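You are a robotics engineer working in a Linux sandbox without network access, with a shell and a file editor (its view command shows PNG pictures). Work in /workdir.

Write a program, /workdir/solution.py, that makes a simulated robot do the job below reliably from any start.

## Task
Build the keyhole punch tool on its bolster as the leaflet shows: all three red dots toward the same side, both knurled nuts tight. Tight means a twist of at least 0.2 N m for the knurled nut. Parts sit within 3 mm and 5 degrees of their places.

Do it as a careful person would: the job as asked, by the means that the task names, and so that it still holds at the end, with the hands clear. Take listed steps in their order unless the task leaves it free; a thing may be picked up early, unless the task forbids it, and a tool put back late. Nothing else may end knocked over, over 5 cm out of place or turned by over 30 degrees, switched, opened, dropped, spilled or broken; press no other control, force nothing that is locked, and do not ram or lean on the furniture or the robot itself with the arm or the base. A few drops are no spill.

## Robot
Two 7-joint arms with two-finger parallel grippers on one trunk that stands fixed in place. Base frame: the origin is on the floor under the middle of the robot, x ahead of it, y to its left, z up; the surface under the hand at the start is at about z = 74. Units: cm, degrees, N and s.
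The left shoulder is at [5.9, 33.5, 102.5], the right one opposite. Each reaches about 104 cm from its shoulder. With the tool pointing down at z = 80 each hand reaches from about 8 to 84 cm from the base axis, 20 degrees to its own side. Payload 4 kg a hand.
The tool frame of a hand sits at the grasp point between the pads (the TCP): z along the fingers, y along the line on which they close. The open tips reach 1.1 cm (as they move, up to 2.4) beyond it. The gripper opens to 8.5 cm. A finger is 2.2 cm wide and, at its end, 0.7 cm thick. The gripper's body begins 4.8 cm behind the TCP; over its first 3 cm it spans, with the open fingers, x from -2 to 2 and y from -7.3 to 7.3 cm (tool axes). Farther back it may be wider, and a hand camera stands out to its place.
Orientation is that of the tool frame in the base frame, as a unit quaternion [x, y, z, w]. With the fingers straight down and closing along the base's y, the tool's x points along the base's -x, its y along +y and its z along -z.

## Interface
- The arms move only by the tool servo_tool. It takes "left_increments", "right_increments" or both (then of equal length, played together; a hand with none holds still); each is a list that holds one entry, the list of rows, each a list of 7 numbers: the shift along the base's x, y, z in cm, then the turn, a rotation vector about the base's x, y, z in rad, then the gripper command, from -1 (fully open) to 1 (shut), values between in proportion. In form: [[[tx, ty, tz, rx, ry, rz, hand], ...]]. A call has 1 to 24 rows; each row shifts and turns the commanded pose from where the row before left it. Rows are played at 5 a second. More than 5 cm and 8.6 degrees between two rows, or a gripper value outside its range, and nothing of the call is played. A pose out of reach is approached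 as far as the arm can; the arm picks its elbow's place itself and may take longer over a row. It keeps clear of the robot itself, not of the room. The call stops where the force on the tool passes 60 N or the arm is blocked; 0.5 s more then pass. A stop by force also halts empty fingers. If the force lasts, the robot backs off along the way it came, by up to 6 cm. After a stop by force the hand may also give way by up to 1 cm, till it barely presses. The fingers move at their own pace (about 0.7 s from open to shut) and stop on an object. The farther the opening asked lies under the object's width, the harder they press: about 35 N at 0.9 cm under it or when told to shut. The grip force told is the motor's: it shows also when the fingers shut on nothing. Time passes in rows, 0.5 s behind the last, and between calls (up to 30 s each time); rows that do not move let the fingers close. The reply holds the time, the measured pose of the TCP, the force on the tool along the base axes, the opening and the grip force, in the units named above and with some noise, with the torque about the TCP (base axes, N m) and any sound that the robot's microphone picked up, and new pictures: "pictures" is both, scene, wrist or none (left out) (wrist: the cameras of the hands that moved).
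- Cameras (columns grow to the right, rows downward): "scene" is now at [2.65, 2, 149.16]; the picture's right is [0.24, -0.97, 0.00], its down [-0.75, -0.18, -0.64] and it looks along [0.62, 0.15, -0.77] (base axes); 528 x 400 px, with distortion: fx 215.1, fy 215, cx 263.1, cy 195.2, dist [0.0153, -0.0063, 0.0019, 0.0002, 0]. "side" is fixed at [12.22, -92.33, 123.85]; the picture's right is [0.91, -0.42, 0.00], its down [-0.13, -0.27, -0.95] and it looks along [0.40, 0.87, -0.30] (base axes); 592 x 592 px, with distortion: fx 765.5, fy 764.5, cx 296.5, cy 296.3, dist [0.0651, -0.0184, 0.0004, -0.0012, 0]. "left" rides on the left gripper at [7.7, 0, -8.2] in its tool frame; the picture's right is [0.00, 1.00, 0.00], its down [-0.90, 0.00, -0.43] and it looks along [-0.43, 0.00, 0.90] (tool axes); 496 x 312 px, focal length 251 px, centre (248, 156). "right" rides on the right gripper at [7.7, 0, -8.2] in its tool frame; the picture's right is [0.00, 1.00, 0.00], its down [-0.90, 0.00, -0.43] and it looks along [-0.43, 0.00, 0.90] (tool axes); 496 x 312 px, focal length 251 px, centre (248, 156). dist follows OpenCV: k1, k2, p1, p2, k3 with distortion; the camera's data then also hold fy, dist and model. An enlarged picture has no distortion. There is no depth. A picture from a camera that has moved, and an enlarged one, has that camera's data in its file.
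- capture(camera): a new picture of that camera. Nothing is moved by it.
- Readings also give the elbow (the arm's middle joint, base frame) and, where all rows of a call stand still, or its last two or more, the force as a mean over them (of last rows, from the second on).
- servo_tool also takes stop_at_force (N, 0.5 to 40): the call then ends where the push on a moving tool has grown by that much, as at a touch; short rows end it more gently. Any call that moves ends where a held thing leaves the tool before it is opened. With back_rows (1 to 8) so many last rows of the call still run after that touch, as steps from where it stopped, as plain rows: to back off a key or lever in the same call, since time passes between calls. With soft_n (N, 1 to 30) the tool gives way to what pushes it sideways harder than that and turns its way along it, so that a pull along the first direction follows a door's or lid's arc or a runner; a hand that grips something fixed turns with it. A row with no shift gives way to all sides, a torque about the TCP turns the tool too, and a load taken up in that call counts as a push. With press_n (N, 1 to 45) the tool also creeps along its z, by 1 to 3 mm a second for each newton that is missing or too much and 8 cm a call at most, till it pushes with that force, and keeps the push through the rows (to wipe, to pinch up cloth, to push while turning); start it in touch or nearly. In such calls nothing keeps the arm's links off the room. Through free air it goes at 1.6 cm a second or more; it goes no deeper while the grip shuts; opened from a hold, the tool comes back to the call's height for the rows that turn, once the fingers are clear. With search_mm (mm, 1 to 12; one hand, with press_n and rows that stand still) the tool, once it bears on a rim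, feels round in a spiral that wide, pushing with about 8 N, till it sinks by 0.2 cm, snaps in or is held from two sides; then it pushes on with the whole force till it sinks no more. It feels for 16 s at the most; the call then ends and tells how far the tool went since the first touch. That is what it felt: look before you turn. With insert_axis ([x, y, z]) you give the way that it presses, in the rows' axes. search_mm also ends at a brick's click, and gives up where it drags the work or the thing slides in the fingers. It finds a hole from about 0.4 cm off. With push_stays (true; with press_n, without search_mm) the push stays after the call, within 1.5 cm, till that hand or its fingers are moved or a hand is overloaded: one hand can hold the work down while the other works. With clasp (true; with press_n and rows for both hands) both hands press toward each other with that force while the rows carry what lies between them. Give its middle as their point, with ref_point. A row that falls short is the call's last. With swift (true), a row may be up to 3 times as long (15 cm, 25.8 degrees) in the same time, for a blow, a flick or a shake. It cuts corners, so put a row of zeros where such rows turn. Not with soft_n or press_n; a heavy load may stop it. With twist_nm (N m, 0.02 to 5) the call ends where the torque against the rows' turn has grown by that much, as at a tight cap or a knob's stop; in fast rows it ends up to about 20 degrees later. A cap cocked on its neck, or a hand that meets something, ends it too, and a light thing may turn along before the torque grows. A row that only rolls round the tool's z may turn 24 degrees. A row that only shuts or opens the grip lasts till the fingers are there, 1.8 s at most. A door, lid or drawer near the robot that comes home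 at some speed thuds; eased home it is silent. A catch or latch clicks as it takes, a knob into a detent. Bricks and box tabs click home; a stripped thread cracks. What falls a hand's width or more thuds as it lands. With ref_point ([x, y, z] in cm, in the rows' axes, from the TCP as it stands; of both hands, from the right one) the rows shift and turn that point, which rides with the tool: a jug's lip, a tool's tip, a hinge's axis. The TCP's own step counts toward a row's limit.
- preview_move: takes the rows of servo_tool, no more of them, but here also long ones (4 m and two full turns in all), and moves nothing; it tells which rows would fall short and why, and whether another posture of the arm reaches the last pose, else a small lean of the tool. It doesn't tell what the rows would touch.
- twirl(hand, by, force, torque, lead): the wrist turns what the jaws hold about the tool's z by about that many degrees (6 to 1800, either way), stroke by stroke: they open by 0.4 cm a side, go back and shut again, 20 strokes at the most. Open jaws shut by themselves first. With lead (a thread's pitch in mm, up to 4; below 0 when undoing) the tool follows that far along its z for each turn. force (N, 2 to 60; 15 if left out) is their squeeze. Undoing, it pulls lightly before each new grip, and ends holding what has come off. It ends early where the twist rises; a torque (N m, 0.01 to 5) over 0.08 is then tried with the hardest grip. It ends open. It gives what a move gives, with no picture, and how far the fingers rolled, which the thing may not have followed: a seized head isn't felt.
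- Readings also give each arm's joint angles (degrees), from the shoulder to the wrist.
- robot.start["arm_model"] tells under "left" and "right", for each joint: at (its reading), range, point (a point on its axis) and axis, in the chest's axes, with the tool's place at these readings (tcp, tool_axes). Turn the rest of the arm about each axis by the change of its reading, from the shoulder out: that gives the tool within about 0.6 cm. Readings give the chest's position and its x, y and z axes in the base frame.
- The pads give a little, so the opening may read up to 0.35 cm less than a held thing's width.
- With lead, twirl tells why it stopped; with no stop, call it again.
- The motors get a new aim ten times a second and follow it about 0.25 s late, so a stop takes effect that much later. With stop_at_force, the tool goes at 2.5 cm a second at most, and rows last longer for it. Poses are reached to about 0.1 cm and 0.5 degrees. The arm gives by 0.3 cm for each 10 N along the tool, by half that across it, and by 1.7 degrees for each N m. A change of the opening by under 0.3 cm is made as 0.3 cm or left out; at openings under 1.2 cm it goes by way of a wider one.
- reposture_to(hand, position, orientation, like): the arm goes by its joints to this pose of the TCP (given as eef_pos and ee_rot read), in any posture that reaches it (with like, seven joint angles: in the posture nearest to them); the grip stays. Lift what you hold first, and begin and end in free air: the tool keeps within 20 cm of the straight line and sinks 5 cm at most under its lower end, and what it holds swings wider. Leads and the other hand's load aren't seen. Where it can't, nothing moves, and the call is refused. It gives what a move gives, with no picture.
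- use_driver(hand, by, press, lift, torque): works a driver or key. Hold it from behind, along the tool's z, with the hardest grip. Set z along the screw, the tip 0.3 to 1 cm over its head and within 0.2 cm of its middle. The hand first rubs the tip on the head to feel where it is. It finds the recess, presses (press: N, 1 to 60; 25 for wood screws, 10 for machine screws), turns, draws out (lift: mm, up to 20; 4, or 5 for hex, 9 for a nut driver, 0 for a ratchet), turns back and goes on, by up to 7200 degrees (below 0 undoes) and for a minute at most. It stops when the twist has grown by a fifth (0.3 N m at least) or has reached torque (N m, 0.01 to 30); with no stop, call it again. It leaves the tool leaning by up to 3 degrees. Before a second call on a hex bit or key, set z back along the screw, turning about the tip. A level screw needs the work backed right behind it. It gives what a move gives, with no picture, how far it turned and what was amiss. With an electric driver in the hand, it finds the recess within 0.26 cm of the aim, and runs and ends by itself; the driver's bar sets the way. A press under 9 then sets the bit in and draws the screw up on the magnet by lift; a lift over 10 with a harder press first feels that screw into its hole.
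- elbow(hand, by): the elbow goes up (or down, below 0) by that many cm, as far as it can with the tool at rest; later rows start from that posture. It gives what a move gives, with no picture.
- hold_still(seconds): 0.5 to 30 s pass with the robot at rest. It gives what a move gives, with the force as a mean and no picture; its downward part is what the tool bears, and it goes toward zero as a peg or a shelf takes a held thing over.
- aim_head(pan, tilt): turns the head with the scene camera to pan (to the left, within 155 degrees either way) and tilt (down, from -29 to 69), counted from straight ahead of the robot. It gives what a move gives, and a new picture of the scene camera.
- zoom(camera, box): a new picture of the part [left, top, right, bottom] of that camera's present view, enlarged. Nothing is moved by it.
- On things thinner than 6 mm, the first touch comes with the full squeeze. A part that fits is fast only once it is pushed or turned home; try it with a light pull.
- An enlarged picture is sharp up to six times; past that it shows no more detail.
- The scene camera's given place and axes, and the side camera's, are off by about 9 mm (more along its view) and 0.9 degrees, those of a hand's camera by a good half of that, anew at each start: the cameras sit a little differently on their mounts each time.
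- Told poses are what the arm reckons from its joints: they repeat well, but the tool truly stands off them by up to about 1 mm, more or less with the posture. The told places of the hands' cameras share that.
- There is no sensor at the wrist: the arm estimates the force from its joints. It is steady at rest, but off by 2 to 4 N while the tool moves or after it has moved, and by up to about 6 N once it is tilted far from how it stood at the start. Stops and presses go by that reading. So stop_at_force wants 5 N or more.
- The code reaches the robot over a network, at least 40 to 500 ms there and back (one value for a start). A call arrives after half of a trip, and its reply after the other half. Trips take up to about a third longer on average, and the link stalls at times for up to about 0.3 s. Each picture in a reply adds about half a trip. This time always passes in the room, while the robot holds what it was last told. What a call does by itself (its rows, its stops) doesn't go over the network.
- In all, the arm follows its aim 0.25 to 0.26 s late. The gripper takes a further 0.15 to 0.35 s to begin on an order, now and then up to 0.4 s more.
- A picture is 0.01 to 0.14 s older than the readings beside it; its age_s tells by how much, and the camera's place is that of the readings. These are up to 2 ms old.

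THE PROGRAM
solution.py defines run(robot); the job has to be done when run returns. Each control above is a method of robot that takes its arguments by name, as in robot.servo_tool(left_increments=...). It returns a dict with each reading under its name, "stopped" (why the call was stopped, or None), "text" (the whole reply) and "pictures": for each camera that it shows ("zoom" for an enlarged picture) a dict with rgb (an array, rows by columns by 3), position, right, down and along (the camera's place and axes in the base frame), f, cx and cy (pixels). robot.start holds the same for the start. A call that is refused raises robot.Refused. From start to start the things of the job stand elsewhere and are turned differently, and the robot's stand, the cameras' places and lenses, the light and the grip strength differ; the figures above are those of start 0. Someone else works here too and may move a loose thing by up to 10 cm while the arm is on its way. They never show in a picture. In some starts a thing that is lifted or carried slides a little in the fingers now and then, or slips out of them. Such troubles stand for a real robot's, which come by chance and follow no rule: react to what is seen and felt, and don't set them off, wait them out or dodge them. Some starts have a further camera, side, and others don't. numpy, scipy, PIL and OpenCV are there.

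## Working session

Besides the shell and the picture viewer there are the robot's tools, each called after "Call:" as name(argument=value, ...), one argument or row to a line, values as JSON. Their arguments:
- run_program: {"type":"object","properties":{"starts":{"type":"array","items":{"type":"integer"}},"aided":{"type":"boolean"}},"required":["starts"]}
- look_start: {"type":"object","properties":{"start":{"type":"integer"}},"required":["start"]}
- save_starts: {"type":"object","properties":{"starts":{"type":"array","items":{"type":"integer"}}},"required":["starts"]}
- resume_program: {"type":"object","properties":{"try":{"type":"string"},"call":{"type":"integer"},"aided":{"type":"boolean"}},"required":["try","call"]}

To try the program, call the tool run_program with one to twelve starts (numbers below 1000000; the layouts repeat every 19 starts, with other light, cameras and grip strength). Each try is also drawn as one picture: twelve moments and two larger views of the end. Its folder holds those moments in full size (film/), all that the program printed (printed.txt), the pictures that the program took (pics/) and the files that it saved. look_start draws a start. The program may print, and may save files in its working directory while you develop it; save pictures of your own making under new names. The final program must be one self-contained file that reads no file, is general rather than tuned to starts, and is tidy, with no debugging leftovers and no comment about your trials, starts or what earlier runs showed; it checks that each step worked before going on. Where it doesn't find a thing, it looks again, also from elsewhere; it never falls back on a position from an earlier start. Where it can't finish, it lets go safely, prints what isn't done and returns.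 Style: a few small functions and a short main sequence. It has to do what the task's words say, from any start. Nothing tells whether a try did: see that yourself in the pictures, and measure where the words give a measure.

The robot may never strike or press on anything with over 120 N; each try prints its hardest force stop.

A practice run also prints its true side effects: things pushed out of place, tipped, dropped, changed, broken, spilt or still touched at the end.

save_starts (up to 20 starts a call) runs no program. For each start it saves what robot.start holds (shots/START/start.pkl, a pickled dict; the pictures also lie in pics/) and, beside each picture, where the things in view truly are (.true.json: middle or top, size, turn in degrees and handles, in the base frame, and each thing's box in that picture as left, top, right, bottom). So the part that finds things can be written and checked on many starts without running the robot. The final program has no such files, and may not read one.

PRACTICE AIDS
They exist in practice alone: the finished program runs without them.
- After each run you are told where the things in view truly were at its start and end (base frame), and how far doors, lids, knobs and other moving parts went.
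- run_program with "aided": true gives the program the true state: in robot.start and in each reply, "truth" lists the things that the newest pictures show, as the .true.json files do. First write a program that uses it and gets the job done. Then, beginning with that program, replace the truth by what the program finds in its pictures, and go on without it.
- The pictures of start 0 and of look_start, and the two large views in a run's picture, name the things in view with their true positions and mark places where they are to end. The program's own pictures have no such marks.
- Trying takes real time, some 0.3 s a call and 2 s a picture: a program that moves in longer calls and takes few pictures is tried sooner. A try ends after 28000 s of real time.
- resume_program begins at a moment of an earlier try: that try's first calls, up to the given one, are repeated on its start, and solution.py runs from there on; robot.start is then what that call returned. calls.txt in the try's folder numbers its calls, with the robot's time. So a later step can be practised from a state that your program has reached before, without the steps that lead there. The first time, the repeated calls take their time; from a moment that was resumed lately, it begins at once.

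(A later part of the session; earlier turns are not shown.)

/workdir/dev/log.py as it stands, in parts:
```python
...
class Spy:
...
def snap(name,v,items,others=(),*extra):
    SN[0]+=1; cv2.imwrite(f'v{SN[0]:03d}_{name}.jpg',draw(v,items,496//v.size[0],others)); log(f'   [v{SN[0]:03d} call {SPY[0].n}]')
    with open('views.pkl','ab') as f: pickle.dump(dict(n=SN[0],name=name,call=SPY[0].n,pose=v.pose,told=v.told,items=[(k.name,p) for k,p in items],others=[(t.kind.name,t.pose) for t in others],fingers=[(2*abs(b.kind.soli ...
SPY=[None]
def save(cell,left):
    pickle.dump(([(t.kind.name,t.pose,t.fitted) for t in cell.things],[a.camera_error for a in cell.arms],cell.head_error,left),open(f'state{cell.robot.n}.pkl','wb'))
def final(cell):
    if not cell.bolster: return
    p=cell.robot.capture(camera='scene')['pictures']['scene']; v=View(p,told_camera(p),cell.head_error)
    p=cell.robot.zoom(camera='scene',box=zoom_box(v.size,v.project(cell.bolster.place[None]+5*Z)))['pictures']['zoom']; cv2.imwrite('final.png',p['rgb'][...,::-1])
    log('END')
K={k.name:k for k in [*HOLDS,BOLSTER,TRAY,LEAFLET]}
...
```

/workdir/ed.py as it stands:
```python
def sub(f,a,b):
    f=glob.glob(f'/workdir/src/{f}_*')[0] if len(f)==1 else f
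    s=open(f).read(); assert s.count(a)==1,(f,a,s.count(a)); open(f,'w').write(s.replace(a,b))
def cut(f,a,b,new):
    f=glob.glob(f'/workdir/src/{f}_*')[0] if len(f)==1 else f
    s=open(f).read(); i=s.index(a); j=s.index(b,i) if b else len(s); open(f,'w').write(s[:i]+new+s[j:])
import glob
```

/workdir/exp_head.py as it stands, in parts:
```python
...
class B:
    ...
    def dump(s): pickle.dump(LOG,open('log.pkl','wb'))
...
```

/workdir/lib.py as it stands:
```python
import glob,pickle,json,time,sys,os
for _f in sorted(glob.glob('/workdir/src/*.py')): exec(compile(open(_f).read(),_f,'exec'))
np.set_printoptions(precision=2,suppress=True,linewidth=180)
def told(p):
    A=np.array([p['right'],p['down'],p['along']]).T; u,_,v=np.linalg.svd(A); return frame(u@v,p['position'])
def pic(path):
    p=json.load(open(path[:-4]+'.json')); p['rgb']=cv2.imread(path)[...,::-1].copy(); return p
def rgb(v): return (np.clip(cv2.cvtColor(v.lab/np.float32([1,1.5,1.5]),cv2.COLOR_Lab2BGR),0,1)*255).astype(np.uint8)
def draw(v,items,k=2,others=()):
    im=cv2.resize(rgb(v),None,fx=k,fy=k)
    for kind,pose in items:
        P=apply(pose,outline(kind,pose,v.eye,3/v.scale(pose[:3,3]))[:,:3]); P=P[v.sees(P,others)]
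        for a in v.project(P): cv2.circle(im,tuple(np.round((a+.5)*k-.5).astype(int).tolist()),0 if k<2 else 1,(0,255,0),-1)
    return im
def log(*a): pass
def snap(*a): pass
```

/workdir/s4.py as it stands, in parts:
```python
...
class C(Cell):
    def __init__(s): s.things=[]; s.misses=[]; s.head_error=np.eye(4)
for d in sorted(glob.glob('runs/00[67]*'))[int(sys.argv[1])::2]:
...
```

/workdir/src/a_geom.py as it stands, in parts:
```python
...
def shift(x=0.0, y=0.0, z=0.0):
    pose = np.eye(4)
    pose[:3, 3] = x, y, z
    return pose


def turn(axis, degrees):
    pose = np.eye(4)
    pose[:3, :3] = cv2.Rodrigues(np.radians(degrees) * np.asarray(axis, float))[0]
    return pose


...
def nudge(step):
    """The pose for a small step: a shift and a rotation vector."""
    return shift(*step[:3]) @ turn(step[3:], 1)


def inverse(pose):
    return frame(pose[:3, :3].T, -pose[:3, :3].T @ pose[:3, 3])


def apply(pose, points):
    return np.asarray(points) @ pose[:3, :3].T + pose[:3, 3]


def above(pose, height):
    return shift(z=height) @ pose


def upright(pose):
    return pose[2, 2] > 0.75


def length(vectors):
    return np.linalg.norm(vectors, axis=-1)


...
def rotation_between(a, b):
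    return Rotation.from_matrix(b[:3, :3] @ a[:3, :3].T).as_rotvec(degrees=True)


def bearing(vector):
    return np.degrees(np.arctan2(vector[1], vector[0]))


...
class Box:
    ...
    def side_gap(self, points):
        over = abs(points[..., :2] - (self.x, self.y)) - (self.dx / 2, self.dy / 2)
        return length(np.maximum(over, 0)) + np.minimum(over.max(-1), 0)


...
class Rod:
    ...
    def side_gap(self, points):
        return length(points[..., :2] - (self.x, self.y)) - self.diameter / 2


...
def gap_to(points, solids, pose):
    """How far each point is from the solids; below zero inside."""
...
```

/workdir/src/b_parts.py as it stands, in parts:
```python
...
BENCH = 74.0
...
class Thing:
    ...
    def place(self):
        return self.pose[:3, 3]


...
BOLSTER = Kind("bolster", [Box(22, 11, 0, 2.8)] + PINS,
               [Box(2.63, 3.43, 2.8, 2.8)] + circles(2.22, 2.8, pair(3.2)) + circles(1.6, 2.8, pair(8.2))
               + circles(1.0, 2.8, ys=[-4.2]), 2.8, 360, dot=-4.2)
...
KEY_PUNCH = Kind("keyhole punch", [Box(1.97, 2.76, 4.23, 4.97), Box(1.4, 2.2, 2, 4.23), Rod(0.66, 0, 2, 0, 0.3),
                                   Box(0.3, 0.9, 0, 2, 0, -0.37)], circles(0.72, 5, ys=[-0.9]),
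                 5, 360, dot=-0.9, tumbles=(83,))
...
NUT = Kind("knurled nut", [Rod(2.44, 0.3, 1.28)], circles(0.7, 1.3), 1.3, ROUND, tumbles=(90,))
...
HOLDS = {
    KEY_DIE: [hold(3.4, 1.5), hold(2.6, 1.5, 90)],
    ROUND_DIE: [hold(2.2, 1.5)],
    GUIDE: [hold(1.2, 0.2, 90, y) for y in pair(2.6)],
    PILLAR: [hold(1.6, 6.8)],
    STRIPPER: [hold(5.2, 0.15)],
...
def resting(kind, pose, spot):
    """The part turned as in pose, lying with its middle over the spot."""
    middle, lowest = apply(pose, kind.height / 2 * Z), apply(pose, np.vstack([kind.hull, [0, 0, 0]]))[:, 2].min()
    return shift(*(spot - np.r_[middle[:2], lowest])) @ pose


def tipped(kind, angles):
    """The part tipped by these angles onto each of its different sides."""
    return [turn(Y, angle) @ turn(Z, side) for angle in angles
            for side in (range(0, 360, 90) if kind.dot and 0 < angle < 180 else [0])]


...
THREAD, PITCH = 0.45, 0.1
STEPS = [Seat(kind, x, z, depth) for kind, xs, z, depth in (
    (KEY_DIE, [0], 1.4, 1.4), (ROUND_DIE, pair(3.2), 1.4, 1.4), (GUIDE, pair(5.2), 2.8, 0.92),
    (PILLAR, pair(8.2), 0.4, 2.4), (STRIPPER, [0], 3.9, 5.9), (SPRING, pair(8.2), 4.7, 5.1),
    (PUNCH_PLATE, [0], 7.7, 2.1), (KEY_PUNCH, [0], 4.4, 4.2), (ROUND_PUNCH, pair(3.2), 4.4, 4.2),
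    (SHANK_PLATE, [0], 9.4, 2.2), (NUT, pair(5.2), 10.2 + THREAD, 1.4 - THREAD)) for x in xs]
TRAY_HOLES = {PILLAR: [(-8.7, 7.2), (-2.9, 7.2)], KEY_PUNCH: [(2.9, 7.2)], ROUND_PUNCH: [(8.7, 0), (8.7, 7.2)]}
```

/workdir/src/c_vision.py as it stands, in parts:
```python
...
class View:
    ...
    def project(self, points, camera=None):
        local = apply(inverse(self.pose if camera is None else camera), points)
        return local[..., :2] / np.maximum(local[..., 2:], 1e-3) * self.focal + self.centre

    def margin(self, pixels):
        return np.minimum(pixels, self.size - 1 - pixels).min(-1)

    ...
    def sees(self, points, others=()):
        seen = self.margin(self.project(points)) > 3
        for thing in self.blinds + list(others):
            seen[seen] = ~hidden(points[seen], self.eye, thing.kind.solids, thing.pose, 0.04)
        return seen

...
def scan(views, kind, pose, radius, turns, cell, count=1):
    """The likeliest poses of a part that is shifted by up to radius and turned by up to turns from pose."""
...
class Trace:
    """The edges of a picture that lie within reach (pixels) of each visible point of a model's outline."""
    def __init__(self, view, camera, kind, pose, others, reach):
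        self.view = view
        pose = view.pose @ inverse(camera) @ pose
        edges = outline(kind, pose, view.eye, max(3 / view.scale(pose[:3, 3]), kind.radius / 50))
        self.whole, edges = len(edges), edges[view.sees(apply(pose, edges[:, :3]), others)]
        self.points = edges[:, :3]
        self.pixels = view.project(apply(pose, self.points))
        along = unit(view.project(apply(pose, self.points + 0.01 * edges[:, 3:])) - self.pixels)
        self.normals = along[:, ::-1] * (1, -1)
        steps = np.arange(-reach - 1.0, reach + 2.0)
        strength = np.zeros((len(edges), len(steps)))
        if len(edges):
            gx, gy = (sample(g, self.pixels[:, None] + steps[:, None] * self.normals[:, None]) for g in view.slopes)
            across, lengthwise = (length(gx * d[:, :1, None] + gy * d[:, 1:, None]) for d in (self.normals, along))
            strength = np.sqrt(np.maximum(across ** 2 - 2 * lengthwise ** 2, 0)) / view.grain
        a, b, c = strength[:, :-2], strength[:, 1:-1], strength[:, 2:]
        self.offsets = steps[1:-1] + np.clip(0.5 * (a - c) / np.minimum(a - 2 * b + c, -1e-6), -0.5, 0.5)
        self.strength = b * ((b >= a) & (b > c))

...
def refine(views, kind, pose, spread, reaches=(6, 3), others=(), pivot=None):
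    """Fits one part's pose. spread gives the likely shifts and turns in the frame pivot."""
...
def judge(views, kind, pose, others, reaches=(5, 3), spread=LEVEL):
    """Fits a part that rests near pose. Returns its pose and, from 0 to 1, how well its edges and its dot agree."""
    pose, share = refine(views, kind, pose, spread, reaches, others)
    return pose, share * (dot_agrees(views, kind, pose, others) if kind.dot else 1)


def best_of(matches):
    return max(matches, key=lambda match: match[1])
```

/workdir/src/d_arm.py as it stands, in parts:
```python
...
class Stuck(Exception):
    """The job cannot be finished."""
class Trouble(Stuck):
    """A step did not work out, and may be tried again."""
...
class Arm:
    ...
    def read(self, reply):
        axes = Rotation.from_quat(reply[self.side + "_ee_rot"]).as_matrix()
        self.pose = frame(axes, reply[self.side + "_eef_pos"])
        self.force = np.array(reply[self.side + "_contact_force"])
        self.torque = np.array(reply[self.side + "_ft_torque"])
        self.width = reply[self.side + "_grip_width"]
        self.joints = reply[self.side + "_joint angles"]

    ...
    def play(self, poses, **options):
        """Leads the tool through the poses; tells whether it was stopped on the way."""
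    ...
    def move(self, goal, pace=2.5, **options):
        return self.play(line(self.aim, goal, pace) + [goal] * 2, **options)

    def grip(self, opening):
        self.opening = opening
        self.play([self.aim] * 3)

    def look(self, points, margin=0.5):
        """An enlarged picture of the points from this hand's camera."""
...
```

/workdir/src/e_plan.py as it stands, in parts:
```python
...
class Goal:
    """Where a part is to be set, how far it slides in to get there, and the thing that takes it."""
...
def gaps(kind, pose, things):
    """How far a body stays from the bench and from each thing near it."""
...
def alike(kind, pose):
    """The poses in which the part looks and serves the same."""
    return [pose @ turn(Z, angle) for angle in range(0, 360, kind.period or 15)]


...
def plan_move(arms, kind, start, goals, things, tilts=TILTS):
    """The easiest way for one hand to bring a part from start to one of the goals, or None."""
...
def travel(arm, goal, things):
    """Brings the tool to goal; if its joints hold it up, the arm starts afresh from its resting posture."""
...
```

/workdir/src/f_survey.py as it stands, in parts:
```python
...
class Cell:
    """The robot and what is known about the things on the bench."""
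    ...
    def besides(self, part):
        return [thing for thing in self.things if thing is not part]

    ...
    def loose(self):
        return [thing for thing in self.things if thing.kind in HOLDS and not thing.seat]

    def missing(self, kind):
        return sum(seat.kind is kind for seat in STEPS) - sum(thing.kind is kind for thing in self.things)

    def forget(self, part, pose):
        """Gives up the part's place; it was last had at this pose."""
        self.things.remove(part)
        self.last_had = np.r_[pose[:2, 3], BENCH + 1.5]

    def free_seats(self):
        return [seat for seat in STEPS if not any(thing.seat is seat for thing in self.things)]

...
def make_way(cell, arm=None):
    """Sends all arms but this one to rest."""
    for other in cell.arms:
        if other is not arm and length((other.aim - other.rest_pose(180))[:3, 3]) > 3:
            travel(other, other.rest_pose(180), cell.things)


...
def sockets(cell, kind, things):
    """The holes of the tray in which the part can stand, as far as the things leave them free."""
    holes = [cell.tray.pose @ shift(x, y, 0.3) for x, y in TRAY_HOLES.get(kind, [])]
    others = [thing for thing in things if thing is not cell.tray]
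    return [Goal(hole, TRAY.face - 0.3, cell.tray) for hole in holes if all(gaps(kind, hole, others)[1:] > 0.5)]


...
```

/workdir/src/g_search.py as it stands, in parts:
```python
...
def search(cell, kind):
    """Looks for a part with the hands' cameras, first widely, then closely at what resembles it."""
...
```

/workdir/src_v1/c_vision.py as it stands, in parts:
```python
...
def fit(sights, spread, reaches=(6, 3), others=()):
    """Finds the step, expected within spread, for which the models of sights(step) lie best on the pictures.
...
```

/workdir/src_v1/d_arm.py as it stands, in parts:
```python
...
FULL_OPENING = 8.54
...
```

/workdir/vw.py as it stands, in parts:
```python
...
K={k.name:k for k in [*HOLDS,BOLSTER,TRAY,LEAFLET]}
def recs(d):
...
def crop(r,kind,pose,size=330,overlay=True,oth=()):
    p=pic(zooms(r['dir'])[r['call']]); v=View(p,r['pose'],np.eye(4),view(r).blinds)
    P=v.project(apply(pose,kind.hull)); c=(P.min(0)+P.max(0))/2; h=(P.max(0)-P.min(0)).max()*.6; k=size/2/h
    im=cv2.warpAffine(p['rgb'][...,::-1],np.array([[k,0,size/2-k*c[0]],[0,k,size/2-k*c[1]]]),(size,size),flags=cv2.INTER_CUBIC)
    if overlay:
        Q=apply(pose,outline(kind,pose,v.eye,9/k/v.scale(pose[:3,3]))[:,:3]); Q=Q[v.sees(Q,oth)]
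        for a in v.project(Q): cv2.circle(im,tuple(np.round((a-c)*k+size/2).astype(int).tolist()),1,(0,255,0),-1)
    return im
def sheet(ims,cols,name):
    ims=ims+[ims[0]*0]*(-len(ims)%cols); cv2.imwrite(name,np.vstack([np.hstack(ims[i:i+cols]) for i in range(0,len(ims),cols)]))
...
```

```bash
cd /workdir && cat > src/h_steps.py <<'E'


# ---------------------------------------------------------------- handling

TIGHT = 0.4  # N m, twice what is asked, since the twist is only estimated


def look_closely(cell, part, plan):
    """Brings the open fingers just over the part and measures its pose from there."""
    arm, kind, others = plan.arm, part.kind, cell.besides(part)
    make_way(cell, arm)
    arm.opening = FULL_OPENING
    travel(arm, above(plan.start @ plan.grasp, 8), cell.things)
    view = arm.look(apply(plan.start, kind.hull), 2.5)
    pose, share = best_of(judge([view], kind, pose, others)
                          for pose in [plan.start] + scan([view], kind, plan.start, 1.5, 10, 0.06, 3))
    log('look1', (pose - plan.start)[:3, 3], rotation_between(plan.start, pose), round(share, 2)); p1 = pose  # DEV
    snap('look1', view, [(kind, pose)], others)  # DEV
    if share > SURE - 0.05:
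        arm.opening = plan.opening
        arm.move(above(pose @ plan.grasp, 4))
        view = arm.look(apply(pose, kind.hull))
        pose, share = judge([view], kind, pose, others, spread=(0.2, 0.2, 0.03, 0.2, 0.2, 2))
        log('look2', (pose - p1)[:3, 3], rotation_between(p1, pose), round(share, 2), pose[:3, 3])  # DEV
        snap('look2', view, [(kind, pose)], others)  # DEV
    if share <= SURE - 0.05:
        raise Trouble(f"the {kind.name} is not where it was seen")
    part.pose = pose


def feel_down(arm, goal, beyond=0.0):
    """Lowers the tool gently until it bears on something; tells whether it got down to goal."""
    for _ in range(2):
        arm.move(above(goal, -beyond), 0.4, stop_at_force=8)
        if arm.pose[2, 3] < goal[2, 3] + 0.2:
            return True
    return False


def pick(cell, part, plan):
    """Takes the part and lifts it a little."""
    arm = plan.arm
    look_closely(cell, part, plan)
    grasp = part.pose @ plan.grasp
    if not feel_down(arm, grasp):
        raise Trouble(f"the fingers met something beside the {part.kind.name}")
    arm.grip(plan.width - 1)
    if abs(arm.width - plan.width) > 0.4:
        raise Trouble(f"the fingers missed the {part.kind.name}")
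    off = (inverse(arm.pose) @ grasp)[:3, 3]
    arm.load = Thing(part.kind, shift(off[0], 0, off[2]) @ inverse(plan.grasp))
    arm.move(above(arm.aim, 3.5), 1)


def correction(arm, things, around, others):
    """The small move that lays the things, as one body, on what the hand sees around these points."""
    view, pivot = arm.look(around, 4), shift(*around.mean(0))

    def moved(step):
        return pivot @ nudge(step) @ inverse(pivot)

    step, share = fit(lambda s: [(view, view.pose, t.kind, moved(s) @ t.pose) for t in things],
                      (0.2, 0.2, 0.05, 0.1, 0.1, 0.7), (5, 3), [t for t in others if t not in things])
    log('base', step, round(share, 2)); snap('base', view, [(t.kind, moved(step) @ t.pose) for t in things], [t for t in others if t not in things])  # DEV
    return moved(step * (share > 0.3))


def held_pose(view, kind, expected, tool):
    """Where the held part is: as expected, slid down, or, if neither fits, swung about the pads."""
    pads = shift(*apply(tool, 1.8 * Z)) @ turn(Z, bearing(tool[:3, 1]) - 90)
    kept = refine([view], kind, expected, (0.1, 0.04, 0.04, 0.4, 0.7, 0.4), pivot=pads)
    slid = best_of(refine([view], kind, above(expected, -drop), (0.02, 0.04, 0.3, 0.4, 0.7, 0.4), pivot=pads)
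                   for drop in (0.25, 0.5, 0.75, 1))
    pose, share = slid if slid[1] > kept[1] + 0.06 else kept
    log('held', *[f'{(p - expected)[:3, 3]} {s:.2f}' for p, s in (kept, slid)])  # DEV
    if share > SURE:
        return pose
    swung = best_of(refine([view], kind, pads @ shift(x, 0, z) @ turn(Y, pitch) @ inverse(pads) @ expected,
                           (0.3, 0.04, 0.3, 0.4, 8, 0.4), (10, 6, 3), pivot=pads)
                    for x, z, pitch in itertools.product((-0.4, 0, 0.4), (-0.4, 0, 0.4), (-12, 0, 12)))
    log('swung', (swung[0] - expected)[:3, 3], rotation_between(expected, swung[0]), round(swung[1], 2))  # DEV
    return swung[0] if swung[1] > max(SURE, share + 0.15) else pose


def measure_load(arm):
    """Finds how the part sits in the fingers by now."""
    kind = arm.load.kind
    view = arm.look(apply(arm.pose @ arm.load.pose, kind.hull), 0.8)
    pose = held_pose(view, kind, arm.pose @ arm.load.pose, arm.pose)
    snap('held', view, [(kind, pose)], [], arm.pose, arm.pose @ arm.load.pose)  # DEV
    arm.load.pose = inverse(arm.pose) @ pose
    return Thing(kind, pose)


def work_in(arm, goal, depth):
    """Slides the load into its seat, feeling round for the opening where it catches; tells whether it is home."""
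    arm.move(above(goal, depth + 0.4), 1, stop_at_force=10)
    if feel_down(arm, goal, 0.3):
        return True
    for circle in (2, 4) if depth else ():
        arm.play([arm.aim] * 3, press_n=12, search_mm=circle, insert_axis=[0, 0, -1])
        log('searched', (arm.pose - goal)[:3, 3])  # DEV
        if arm.pose[2, 3] < goal[2, 3] + 0.25:
            break
    return arm.pose[2, 3] < goal[2, 3] + 0.45


def let_go(arm, rise):
    arm.load = None
    arm.grip(min(max(arm.width + 0.8, arm.opening), FULL_OPENING))
    arm.move(above(arm.aim, rise), 1.5)


def put(cell, arm, part, goal):
    """Sets the held part down at the goal and lets go; tells whether it got there."""
    others = cell.besides(part)
    for _ in range(3):
        travel(arm, above(goal.pose @ inverse(arm.load.pose), goal.depth + 2), others)
        load, target = measure_load(arm), goal.pose
        if goal.base:
            target = correction(arm, [goal.base], apply(target, part.kind.hull), others + [load]) @ target
        tool = target @ inverse(arm.load.pose)
        if work_in(arm, tool, goal.depth):
            log('home', (arm.pose - tool)[:3, 3])  # DEV
            part.pose = target
            let_go(arm, max(goal.depth, part.kind.height) + 3)
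            return True
        arm.move(above(arm.aim, tool[2, 3] + goal.depth + 2 - arm.aim[2, 3]), 1)
    return False


def put_back(cell, arm, part):
    """Empties the hand after a mishap and lifts it clear."""
    with suppress(Trouble):
        if arm.load:
            sunk = gaps(part.kind, part.pose, cell.things).min() < -0.5
            if put(cell, arm, part, Goal(part.pose, 2.5 * sunk)):
                return
            feel_down(arm, part.pose @ inverse(arm.load.pose))
    let_go(arm, 6)


def transfer(cell, part, plan):
    """Moves the part as planned. If it does not go in, it is put back; after any mishap its place is forgotten."""
    log('=====', part.kind.name, 'to seat' if plan.goal.seat else 'aside', plan.goal.pose[:3, 3], plan.arm.side, round(plan.cost, 1), round(plan.width, 1), 'up', round(plan.start[2, 2], 1), round(plan.goal.pose[2, 2], 1), 'lean', *[round(np.degrees(np.arcsin((p @ plan.grasp)[2, 0]))) for p in (plan.start, plan.goal.pose)])  # DEV
    try:
        pick(cell, part, plan)
        if not put(cell, plan.arm, part, plan.goal):
            raise Trouble(f"the {part.kind.name} does not go into its place")
    except Trouble:
        cell.forget(part, part.pose if plan.arm.load else plan.arm.pose)
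        put_back(cell, plan.arm, part)
        raise
    if not plan.goal.base:
        part.pose = resting(part.kind, part.pose, [*apply(part.pose, part.kind.height / 2 * Z)[:2], BENCH])


def stations(cell, part, ways, drop=0.0):
    """Groups of goals at which the part, turned in one of these ways, can be left for a while; the handiest first."""
    kind, others = part.kind, cell.besides(part)
    if kind in TRAY_HOLES and upright(ways[0]):
        return [sockets(cell, kind, others)]
    spots = np.array([(x, y, BENCH + drop) for x in (43, 50, 57, 64) for y in range(-35, 36, 7)])
    room = np.min([gap_to(spots + Z, thing.kind.solids, thing.pose) for thing in others], 0)
    yaws, groups = range(0, (kind.period or 1) if abs(ways[0][2, 2]) > 0.9 else 360, 45), []
    for spot in spots[np.argsort(0.1 * length(spots[:, :2] - (50, 0)) - np.minimum(room, 9))]:
        poses = [resting(kind, turn(Z, yaw) @ way, spot) for yaw in yaws for way in ways]
        goals = [Goal(pose) for pose in poses if all(gaps(kind, pose, others)[1:] > 2.5)]
        groups += [goals] * bool(goals)
        if len(groups) == 4:
            break
    return groups


def next_move(cell, part, goals):
    """The next move on the part's way to the goals, or None; without goals, one that merely sets it aside.

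    A tumbled part is first stood up, a quarter turn at a time. What no hand can do at once goes by way of a free place.
    """
    kind, uprightness = part.kind, part.pose[2, 2]
    plan = partial(plan_move, cell.arms, kind, things=cell.besides(part))
    if goals and not upright(part.pose):
        goals = sum(stations(cell, part, tipped(kind, [90 if uprightness < -0.7 else 0]), 0.4), [])
    direct = goals and plan(part.pose, goals)
    if direct:
        return direct
    angle = min((0, *kind.tumbles), key=lambda angle: abs(np.cos(np.radians(angle)) - uprightness))
    for group in stations(cell, part, tipped(kind, [angle])):
        detours = [plan(part.pose, [goal]) for goal in group] if plan(part.pose, group) else []
        for detour in sorted(filter(None, detours), key=lambda detour: detour.cost):
            if not goals or plan(detour.goal.pose, goals):
                return detour
    return None


def sits(kind, pose, goal):
    """Whether a part in this pose is home at the goal."""
    offsets = (apply(pose, kind.hull) - apply(home, kind.hull) for home in alike(kind, goal.pose))
    return any(length(off[:, :2]).max() < 0.45 and off[:, 2].max() < 0.25 for off in offsets)


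def check_seated(cell, arm, part, goal):
    """Looks whether the part sits in its place; if that is not plain, it will be looked for."""
    others = cell.besides(part)
    view = arm.look(apply(part.pose, part.kind.hull), 1)
    pose, share = judge([view], part.kind, part.pose, others, spread=(0.15, 0.15, 0.03, 0.3, 0.3, 1))
    log('done', (pose - part.pose)[:3, 3], rotation_between(part.pose, pose), round(share, 2)); snap('done', view, [(part.kind, pose)], others)  # DEV
    if share < SURE + 0.05 or not sits(part.kind, pose, goal):
        cell.forget(part, part.pose)
        raise Trouble(f"the {part.kind.name} does not sit in its place")
    part.pose, part.seat = goal.pose, goal.seat


def advance(cell, seat):
    """Makes the next move toward filling the seat; what lies loose on the bolster comes first."""
    for kind in HOLDS:
        while cell.missing(kind):
            cell.things.append(search(cell, kind))
    goal, bolster = cell.goal(seat), cell.bolster
    parts = sorted((part for part in cell.loose() if part.kind is seat.kind),
                   key=lambda part: part.place @ (bolster.place - goal.pose[:3, 3]))
    for part in parts:
        if sits(part.kind, part.pose, goal):
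            part.pose, part.seat = above(goal.pose, min(0, part.place[2] - goal.pose[2, 3])), seat
            return
    astray = [part for part in cell.loose() if BOLSTER.solids[0].side_gap(apply(inverse(bolster.pose), part.place)) < 0]
    for part in astray or parts:
        plan = next_move(cell, part, [goal] * (part in parts))
        if plan:
            transfer(cell, part, plan)
            if plan.goal.seat:
                check_seated(cell, plan.arm, part, plan.goal)
            return
    cell.forget(part, part.pose)
    raise Trouble(f"no hand can get at the {part.kind.name}")


def slack(cell, nut):
    """How far the nut still has to go down its thread."""
    return max(0, nut.place[2] - cell.goal(nut.seat).pose[2, 3] + THREAD)


def turn_nut(cell, nut, limit):
    """Screws the nut down, by limit degrees at most. Returns the turn after which it was tight, else infinity."""
    others = cell.besides(nut)
    plan = plan_move(cell.arms, NUT, nut.pose, [Goal(nut.pose)], others, tilts=[0])
    if not plan:
        raise Stuck("no hand can get at a nut")
    arm, turned, stopped = plan.arm, 0, None
    make_way(cell, arm)
    arm.opening = plan.opening
    travel(arm, above(plan.start @ plan.grasp, 5), cell.things)
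    plate = cell.goal(nut.seat).base
    if not feel_down(arm, correction(arm, [nut, plate], apply(nut.pose, NUT.hull), others) @ plan.start @ plan.grasp):
        stopped = "the fingers met something"
    while turned < limit - 10 and not stopped:
        reply = cell.robot.twirl(hand=arm.side, by=min(limit - turned, 1800), lead=10 * PITCH, torque=TIGHT)
        arm.read(reply)
        turned, stopped = turned + max(reply["fingers rolled"], 10), reply["stopped"]
    log('nut', nut.place, arm.side, turned, stopped)  # DEV
    arm.aim, arm.opening = arm.pose, max(arm.width, arm.opening)
    arm.move(above(arm.aim, 5), 1.5)
    arm.move(arm.aim @ turn(Z, -arm.roll_sense * arm.joints[-1]))
    nut.pose = above(nut.pose, -min(turned / 360 * PITCH, slack(cell, nut)))
    if stopped and ("rose to the torque" not in stopped or slack(cell, nut) > 0.25):
        cell.forget(nut, nut.pose)
        raise Trouble(f"a nut could not be screwed down ({stopped})")
    return turned if stopped else np.inf


def tighten(cell):
    """Runs one nut down, so that the shank plate stays level, then tightens both in turn until neither gives."""
    nuts = [thing for thing in cell.things if thing.kind is NUT]
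    if slack(cell, nuts[0]) > PITCH:
        turn_nut(cell, nuts[0], 360 * slack(cell, nuts[0]) / PITCH)
    turns = [np.inf]
    for nut in nuts[::-1] * 3:
        turns.append(turn_nut(cell, nut, 2700))
        if turns[-1] < 100 and turns[-2] < np.inf:
            cell.tight = True
            return
    raise Stuck("the nuts do not get tight")


# ---------------------------------------------------------------- the job


def open_steps(cell):
    """What is still to do, in the leaflet's order, as pairs of a name and a function."""
    return ([("finding the parts", survey)] * (cell.first_look is None)
            + [("fitting a " + seat.kind.name, partial(advance, seat=seat)) for seat in cell.free_seats()]
            + [("tightening the nuts", tighten)] * (not cell.tight))


def build(cell):
    """Works at the first open step until none is left; after a mishap it tries again."""
    tries = Counter()
    while steps := open_steps(cell):
        name, step = steps[0]
        tries[len(steps)] += 1
        if tries[len(steps)] > 12:
            raise Stuck(f"{name} does not succeed")
        with suppress(Trouble):
            with logged(cell):  # DEV
                step(cell)  # DEV
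            continue  # DEV
            step(cell)


def run(robot):
    robot = Spy(robot)  # DEV
    cell = Cell(robot)
    prepare(cell)  # DEV
    try:
        build(cell)
    except (Stuck, robot.Refused) as reason:
        print(f"Stopped, as {reason}. Not done: {', '.join(name for name, _ in open_steps(cell))}.")
    with suppress(Stuck, robot.Refused):
        make_way(cell)
    final(cell)  # DEV
E
python3 - <<'E'
from ed import *
f='dev/log.py'
cut(f,'def save','def final','''def save(cell):
    pickle.dump(([(t.kind.name,t.pose,STEPS.index(t.seat) if t.seat else None) for t in cell.things],[a.camera_error for a in cell.arms],cell.head_error,None if cell.first_look is None else cell.first_look.astype(np.float16),cell.last_had),open(f'state{cell.robot.n}.pkl','wb'))
def restore(cell,path):
    T,ce,cell.head_error,fl,cell.last_had=pickle.load(open(path,'rb')); cell.first_look=fl.astype(np.float32)
    cell.things=[Thing(K[n],p,None if s is None else STEPS[s]) for n,p,s in T]; cell.bolster,cell.tray=cell.things[:2]
    for a,e in zip(cell.arms,ce): a.camera_error=e
from contextlib import contextmanager
@contextmanager
def logged(cell):
    try: yield
    except Stuck as e: log('TROUBLE',e,f'cpu{time.process_time():.0f}'); raise
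    finally: save(cell)
def prepare(cell): cell.robot.cell=cell
''')
sub(f,"    log('END')","    import resource; log('END',f'cpu{time.process_time():.0f} mem',resource.getrusage(0).ru_maxrss>>10,'tight',cell.tight)")
E
cat > t8.py <<'E'
from vw import *
import collections
S=collections.defaultdict(list)
def log(*a): L.append(' '.join(map(str,a)))
for d in sorted(glob.glob('runs/012_*')):
    R=recs(d)
    for i,r in enumerate(R):
        if r['name']=='held' and R[i-1]['name']=='look2':
            L=[]; k=K[r['items'][0][0]]; tool,ex=r['extra']; held_pose.__globals__['log']=log
            p=held_pose(view(r),k,ex,tool); e=(p-ex)[:3,3]; S[k.name].append(float(L[0].split(']')[1].split()[0]))
            if abs(e).max()>.11 or len(L)>1: print(d[14:],k.name,round(np.degrees(np.arcsin(tool[2,0]))),r['n'],*L)
print({k:np.sort(v)[[0,1,len(v)//2]].tolist() for k,v in S.items()})
E
python3 t8.py
sed -i 's/s.things=\[\]; s.misses=\[\]; /s.things=[]; /' s4.py; echo 'import resource; print(resource.getrusage(0).ru_maxrss>>10)' >> s4.py; (python3 s4.py 0 > /tmp/s4a.txt 2>&1 &  python3 s4.py 1 > /tmp/s4b.txt 2>&1; wait); cat /tmp/s4[ab].txt | sed 's/bol.*tray[^ ]*//'
```

```text
0 stripper plate 0 40 held [ 0.01 -0.04 -0.02] 0.33 [ 0.01  0.   -0.33] 0.79
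11 keyhole punch 45 60 held [ 0.   -0.01  0.01] 0.79 [-0.05 -0.02 -0.44] 0.88
13 round die 0 8 held [-0.01  0.06 -0.01] 0.58 [-0.01 -0.01 -0.2 ] 0.71
13 round punch 30 72 held [-0.    0.02 -0.01] 0.67 [-0.01 -0.05 -0.43] 0.76
17 punch plate 0 59 held [ 0.01 -0.05 -0.03] 0.66 [-0.    0.   -0.22] 0.86
4 keyhole punch 0 66 held [-0.02  0.1  -0.01] 0.45 [-0.03 -0.01 -0.21] 0.49 swung [-0.04 -0.48 -0.26] [-5.47  0.1   0.01] 0.59
{'keyhole die': [0.58, 0.64, 0.68], 'round die': [0.58, 0.62, 0.69], 'stock guide': [0.61, 0.68, 0.83], 'guide pillar': [0.6, 0.63, 0.74], 'stripper plate': [0.33, 0.74, 0.84], 'die spring': [0.62, 0.63, 0.71], 'punch plate': [0.66, 0.77, 0.85], 'keyhole punch': [0.45, 0.53, 0.65], 'round punch': [0.54, 0.55, 0.67], 'shank plate': [0.75, 0.75, 0.76], 'knurled nut': [0.63, 0.68, 0.73]}
0:  gupi 46,38,27x disp 57,57 kedi 79,13x knnu 86,86,53x rodi 75,72,30x pupl 51,35x stpl 92,17x shpl 76,20x stgu 54,40,23x kepu 63,11x ropu 71,34,31x worst 0.1 t 49
17:  gupi 65,51,30x disp 86,85 kedi 81,17x knnu 86,53,52x rodi 79,78,31x pupl 80,19x stpl 46,16x shpl 67,17x stgu 77,55,23x kepu 28,14x ropu 60,48,42x worst 0.1 t 37
10:  gupi 53,44,29x disp 87,85 kedi 84,13x knnu 86,82,60x[ 57 -12  77] rodi 82,73,27x pupl 61,24x stpl 47,23x shpl 53,18x stgu 73,44x,34 kepu 68,11x ropu 41,37x,36x worst 22.3 t 35
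12:  gupi 67,66,31x disp 86,86 kedi 68,17x knnu 80,59x[ 55 -20  77],47 rodi 57,32x,31x pupl 72,11x stpl 31x,25x shpl 76,15x stgu 43,42 kepu 43,16x ropu 60,41x,38x worst 39.9 t 38
2:  gupi 33,32,29x disp 87,84 kedi 58,16x knnu 83,71,56x[ 55 -25  77] rodi 83,68,33x pupl 82,33x stpl 62,36x shpl 79,21x stgu 72,38,11x kepu 29,14x ropu 70,59,38x worst 0.1 t 31
36:  gupi 63,43,28x disp 85,54 kedi 80,17x knnu 83,70,51x rodi 77,75,27x pupl 75,19x stpl 45,14x shpl 55,27x stgu 81,54 kepu 29,13x ropu 59,45,40x worst 0.2 t 42
6:  gupi 75,40,26x disp 90,90 kedi 67,18x knnu 89,52x,44 rodi 42,33x,32x pupl 46x,28x stpl 58,25x shpl 70,16x stgu 80,43 kepu 47,17x ropu 63,62,36x worst 45.5 t 44
9:  gupi 63,57,29x disp 86,84 kedi 81,17x knnu 84,51,50x rodi 77,76,29x pupl 60,24x stpl 60,26x shpl 44,15x stgu 50,43 kepu 44,17x ropu 39,37x,36x worst 52.1 t 44
222
13:  gupi 34,34x,29x disp 55,55 kedi 75,14x knnu 87,52,50x rodi 80,41,28x pupl 61,23x stpl 49,26x shpl 47,15x stgu 62,43,15x kepu 54,13x ropu 62,35,29x worst 17.6 t 43
1:  gupi 66,43,31x disp 87,79 kedi 76,16x knnu 81,51x,50x rodi 72,26x,26x pupl 74,25x stpl 61,18x shpl 56,16x stgu 53,41,29x kepu 27,15x ropu 52,35,33x worst 35.2 t 40
11:  gupi 82,35,30x disp 89,85 kedi 72,13x knnu 87,81,56x[ 57 -27  77] rodi 82,80,35x pupl 58,34x stpl 70,24x shpl 86,16x stgu 78,53,37 kepu 37,12x ropu 57,33x,33x worst 18.7 t 34
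19:  gupi 44,43,30x disp 70,70 kedi 85,17x knnu 88,86,51x rodi 81,78,25x pupl 48,34x stpl 92,26x shpl 74,22x stgu 54,41,27x kepu 70,11x ropu 62,34x,34 worst 23.0 t 32
32:  gupi 33x,29x,29 disp 55,53 kedi 74,17x knnu 86,53,47x rodi 77,40,36x pupl 78,20x stpl 52,28x shpl 48,17x stgu 70,42 kepu 52,14x ropu 59,38,33x worst 17.5 t 32
4:  gupi 73,47,31x disp 89,88,11x kedi 74,18x knnu 86,53x,53 rodi 64,42x,32x pupl 80,22x stpl 57,22x shpl 44,18x stgu 61,48,28x kepu 68,9x ropu 39x,37,35x worst 31.9 t 37
7:  gupi 62,38,25x disp 89,88 kedi 66,10x knnu 86,43x,43 rodi 40,28x,28x pupl 37,27x stpl 56,24x shpl 71,23x stgu 55,40 kepu 35,10x ropu 35,31x,30x worst 30.2 t 40
222
```

```bash
cd /workdir && python3 - <<'E'
from ed import *
sub('c','''        self.whole, edges = len(edges), edges[view.sees(apply(pose, edges[:, :3]), others)]
''','''        self.in_frame = (view.margin(view.project(apply(pose, edges[:, :3]))) > 0).sum()
        edges = edges[view.sees(apply(pose, edges[:, :3]), others)]
''')
sub('c','t.whole','t.in_frame')
E
(python3 s4.py 0 > /tmp/s4a.txt 2>&1 &  python3 s4.py 1 > /tmp/s4b.txt 2>&1; wait); cat /tmp/s4[ab].txt | sed 's/bol.*tray[^ ]*//; s/disp [^ ]* //; s/pupl.*stgu/stgu/'
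python3 - <<'E'
from vw import *
R=recs('runs/012_start4'); r=R[65]; q=recs('runs/012_start11')[59]
sheet([crop(R[64],KEY_PUNCH,R[64]['items'][0][1]),crop(r,KEY_PUNCH,r['extra'][1]),crop(r,KEY_PUNCH,r['items'][0][1]),crop(q,KEY_PUNCH,q['extra'][1])],4,'pics/a.png')
E
```

```text
0:  gupi 96,80,36x kedi 79,15x knnu 86,86,53x rodi 75,72,37x stgu 90,82,40x kepu 63,13x ropu 71,56,39x worst 0.1 t 40
17:  gupi 90,68,34x kedi 81,20x knnu 86,86,52x rodi 79,78,34x stgu 89,86,23x kepu 56,16x ropu 74,63,42x worst 0.1 t 33
10:  gupi 94,74,44x kedi 84,15x knnu 86,82,60x[ 57 -12  77] rodi 82,77,35x stgu 79,69,49x kepu 70,17x ropu 69,67,54x worst 0.1 t 35
12:  gupi 83,70,34x kedi 79,18x knnu 82,80,62x[ 55 -14  77] rodi 82,81,33x stgu 77,70 kepu 63,16x ropu 60,60,41x worst 0.1 t 41
2:  gupi 71,67,38x kedi 85,16x knnu 87,83,60x[ 55 -30  77] rodi 84,83,33x stgu 80,76,22x kepu 61,18x ropu 70,67,47x worst 0.1 t 41
36:  gupi 91,66,33x kedi 80,22x knnu 83,80,51x rodi 77,75,30x stgu 87,82 kepu 58,15x ropu 67,61,40x worst 0.2 t 50
6:  gupi 84,79,30x kedi 83,19x knnu 90,89,54x rodi 84,81,37x stgu 89,88 kepu 74,17x ropu 63,62,40x worst 0.1 t 43
9:  gupi 87,66,36x kedi 81,17x knnu 84,83,50x rodi 77,76,30x stgu 81,80 kepu 59,18x ropu 63,59,39x worst 0.3 t 42
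223
13:  gupi 71,58,34x kedi 81,32x knnu 87,84,50x rodi 80,79,35x stgu 88,87,31x kepu 63,13x ropu 63,57,42x worst 0.1 t 35
1:  gupi 81,70,39x kedi 76,16x knnu 81,78,51x rodi 76,72,26x stgu 86,84,36x kepu 55,15x ropu 62,58,39x worst 0.2 t 38
11:  gupi 88,74,48x kedi 84,16x knnu 88,87,56x[ 57 -27  77] rodi 82,80,39x stgu 85,80,39 kepu 60,18x ropu 59,49,39x worst 0.2 t 35
19:  gupi 93,91,39x kedi 85,17x knnu 88,86,51x rodi 81,78,35x stgu 91,83,43x kepu 70,18x ropu 62,55,40x worst 0.2 t 34
32:  gupi 61,58,37x kedi 81,17x knnu 86,86,50x rodi 80,77,37x stgu 88,87 kepu 61,18x ropu 63,61,46x worst 0.2 t 43
4:  gupi 100,78,38x kedi 77,18x knnu 87,86,61x[ 56 -15  77] rodi 82,81,47x stgu 79,78,41x kepu 71,14x ropu 72,65,47x worst 0.2 t 49
7:  gupi 82,66,30x kedi 82,14x knnu 87,86,56x[ 51 -16  77] rodi 79,77,45x stgu 89,82 kepu 58,17x ropu 55,49,35x worst 0.1 t 43
221
```

View /workdir/pics/a.png

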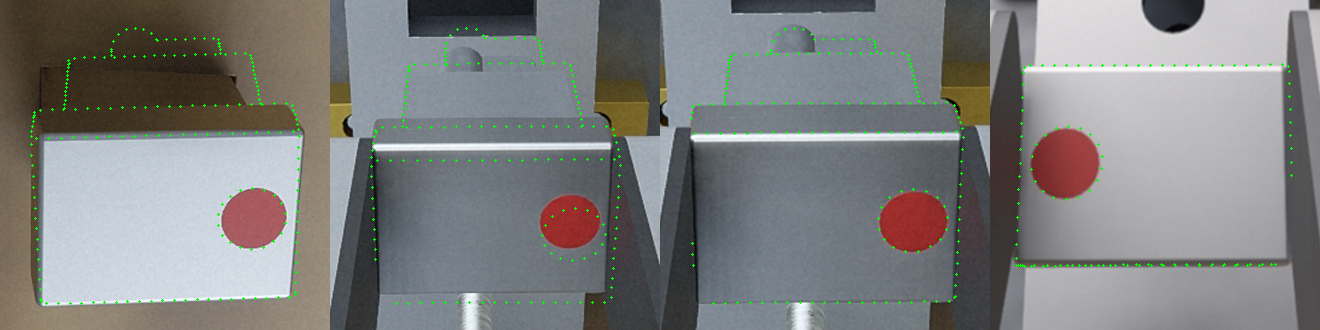

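```bash
cd /workdir && python3 - <<'E'
from ed import *
cut('h','def held_pose','def measure_load','''def held_pose(view, kind, expected, tool):
    """Where the held part is: as expected, slid down, or swung about the pads, if that fits clearly better."""
    pads = shift(*apply(tool, 1.8 * Z)) @ turn(Z, bearing(tool[:3, 1]) - 90)

    def shown(pose):
        return max(1, len(Trace(view, view.pose, kind, pose, (), 1).points))

    def match(guess, spread, handicap):
        pose, share = refine([view], kind, guess, spread, (8, 5, 3), pivot=pads)
        return pose, share * min(1, shown(pose) / shown(expected)) - handicap

    kept = match(expected, (0.1, 0.04, 0.04, 0.4, 0.7, 0.4), 0)
    slid = best_of(match(above(expected, -drop), (0.02, 0.04, 0.3, 0.4, 0.7, 0.4), 0.05) for drop in (0.3, 0.6, 0.9))
    swung = best_of(match(pads @ shift(x, 0, z) @ turn(Y, pitch) @ inverse(pads) @ expected,
                          (0.15, 0.04, 0.15, 0.4, 8, 0.4), 0.1)
                    for x, z, pitch in itertools.product((-0.3, 0, 0.3), (-0.3, 0, 0.3), (-10, 0, 10)))
    log('held', *[f'{(p - expected)[:3, 3]} {s:.2f}' for p, s in (kept, slid, swung)], round(length(rotation_between(expected, swung[0])), 1))  # DEV
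    return best_of([kept, slid, swung])[0]


''')
E
python3 t8.py
```

```text
0 stock guide 0 18 held [ 0.    0.03 -0.  ] 0.54 [ 0.02  0.03 -0.24] 0.45 [-0.1   0.03 -0.34] 0.58 2.0
0 guide pillar 15 28 held [ 0.03  0.02 -0.01] 0.62 [ 0.01  0.03 -0.16] 0.62 [-0.01  0.03 -0.28] 0.57 0.3
0 stripper plate 0 40 held [-0.05 -0.06 -0.01] 0.46 [ 0.01  0.   -0.34] 0.72 [ 0.01  0.01 -0.33] 0.67 0.5
13 round die 0 8 held [-0.    0.08 -0.02] 0.64 [-0.01 -0.02 -0.2 ] 0.66 [-0.01 -0.06 -0.28] 0.62 0.3
17 punch plate 0 59 held [ 0.01 -0.05 -0.03] 0.66 [-0.    0.   -0.21] 0.81 [-0.    0.05 -0.25] 0.78 0.1
{'keyhole die': [0.54, 0.6, 0.64], 'round die': [0.62, 0.64, 0.68], 'stock guide': [0.54, 0.58, 0.8], 'guide pillar': [0.6, 0.6, 0.72], 'stripper plate': [0.46, 0.72, 0.8], 'die spring': [0.62, 0.62, 0.71], 'punch plate': [0.66, 0.77, 0.81], 'keyhole punch': [0.45, 0.53, 0.65], 'round punch': [0.53, 0.55, 0.68], 'shank plate': [0.73, 0.75, 0.76], 'knurled nut': [0.6, 0.64, 0.71]}
```

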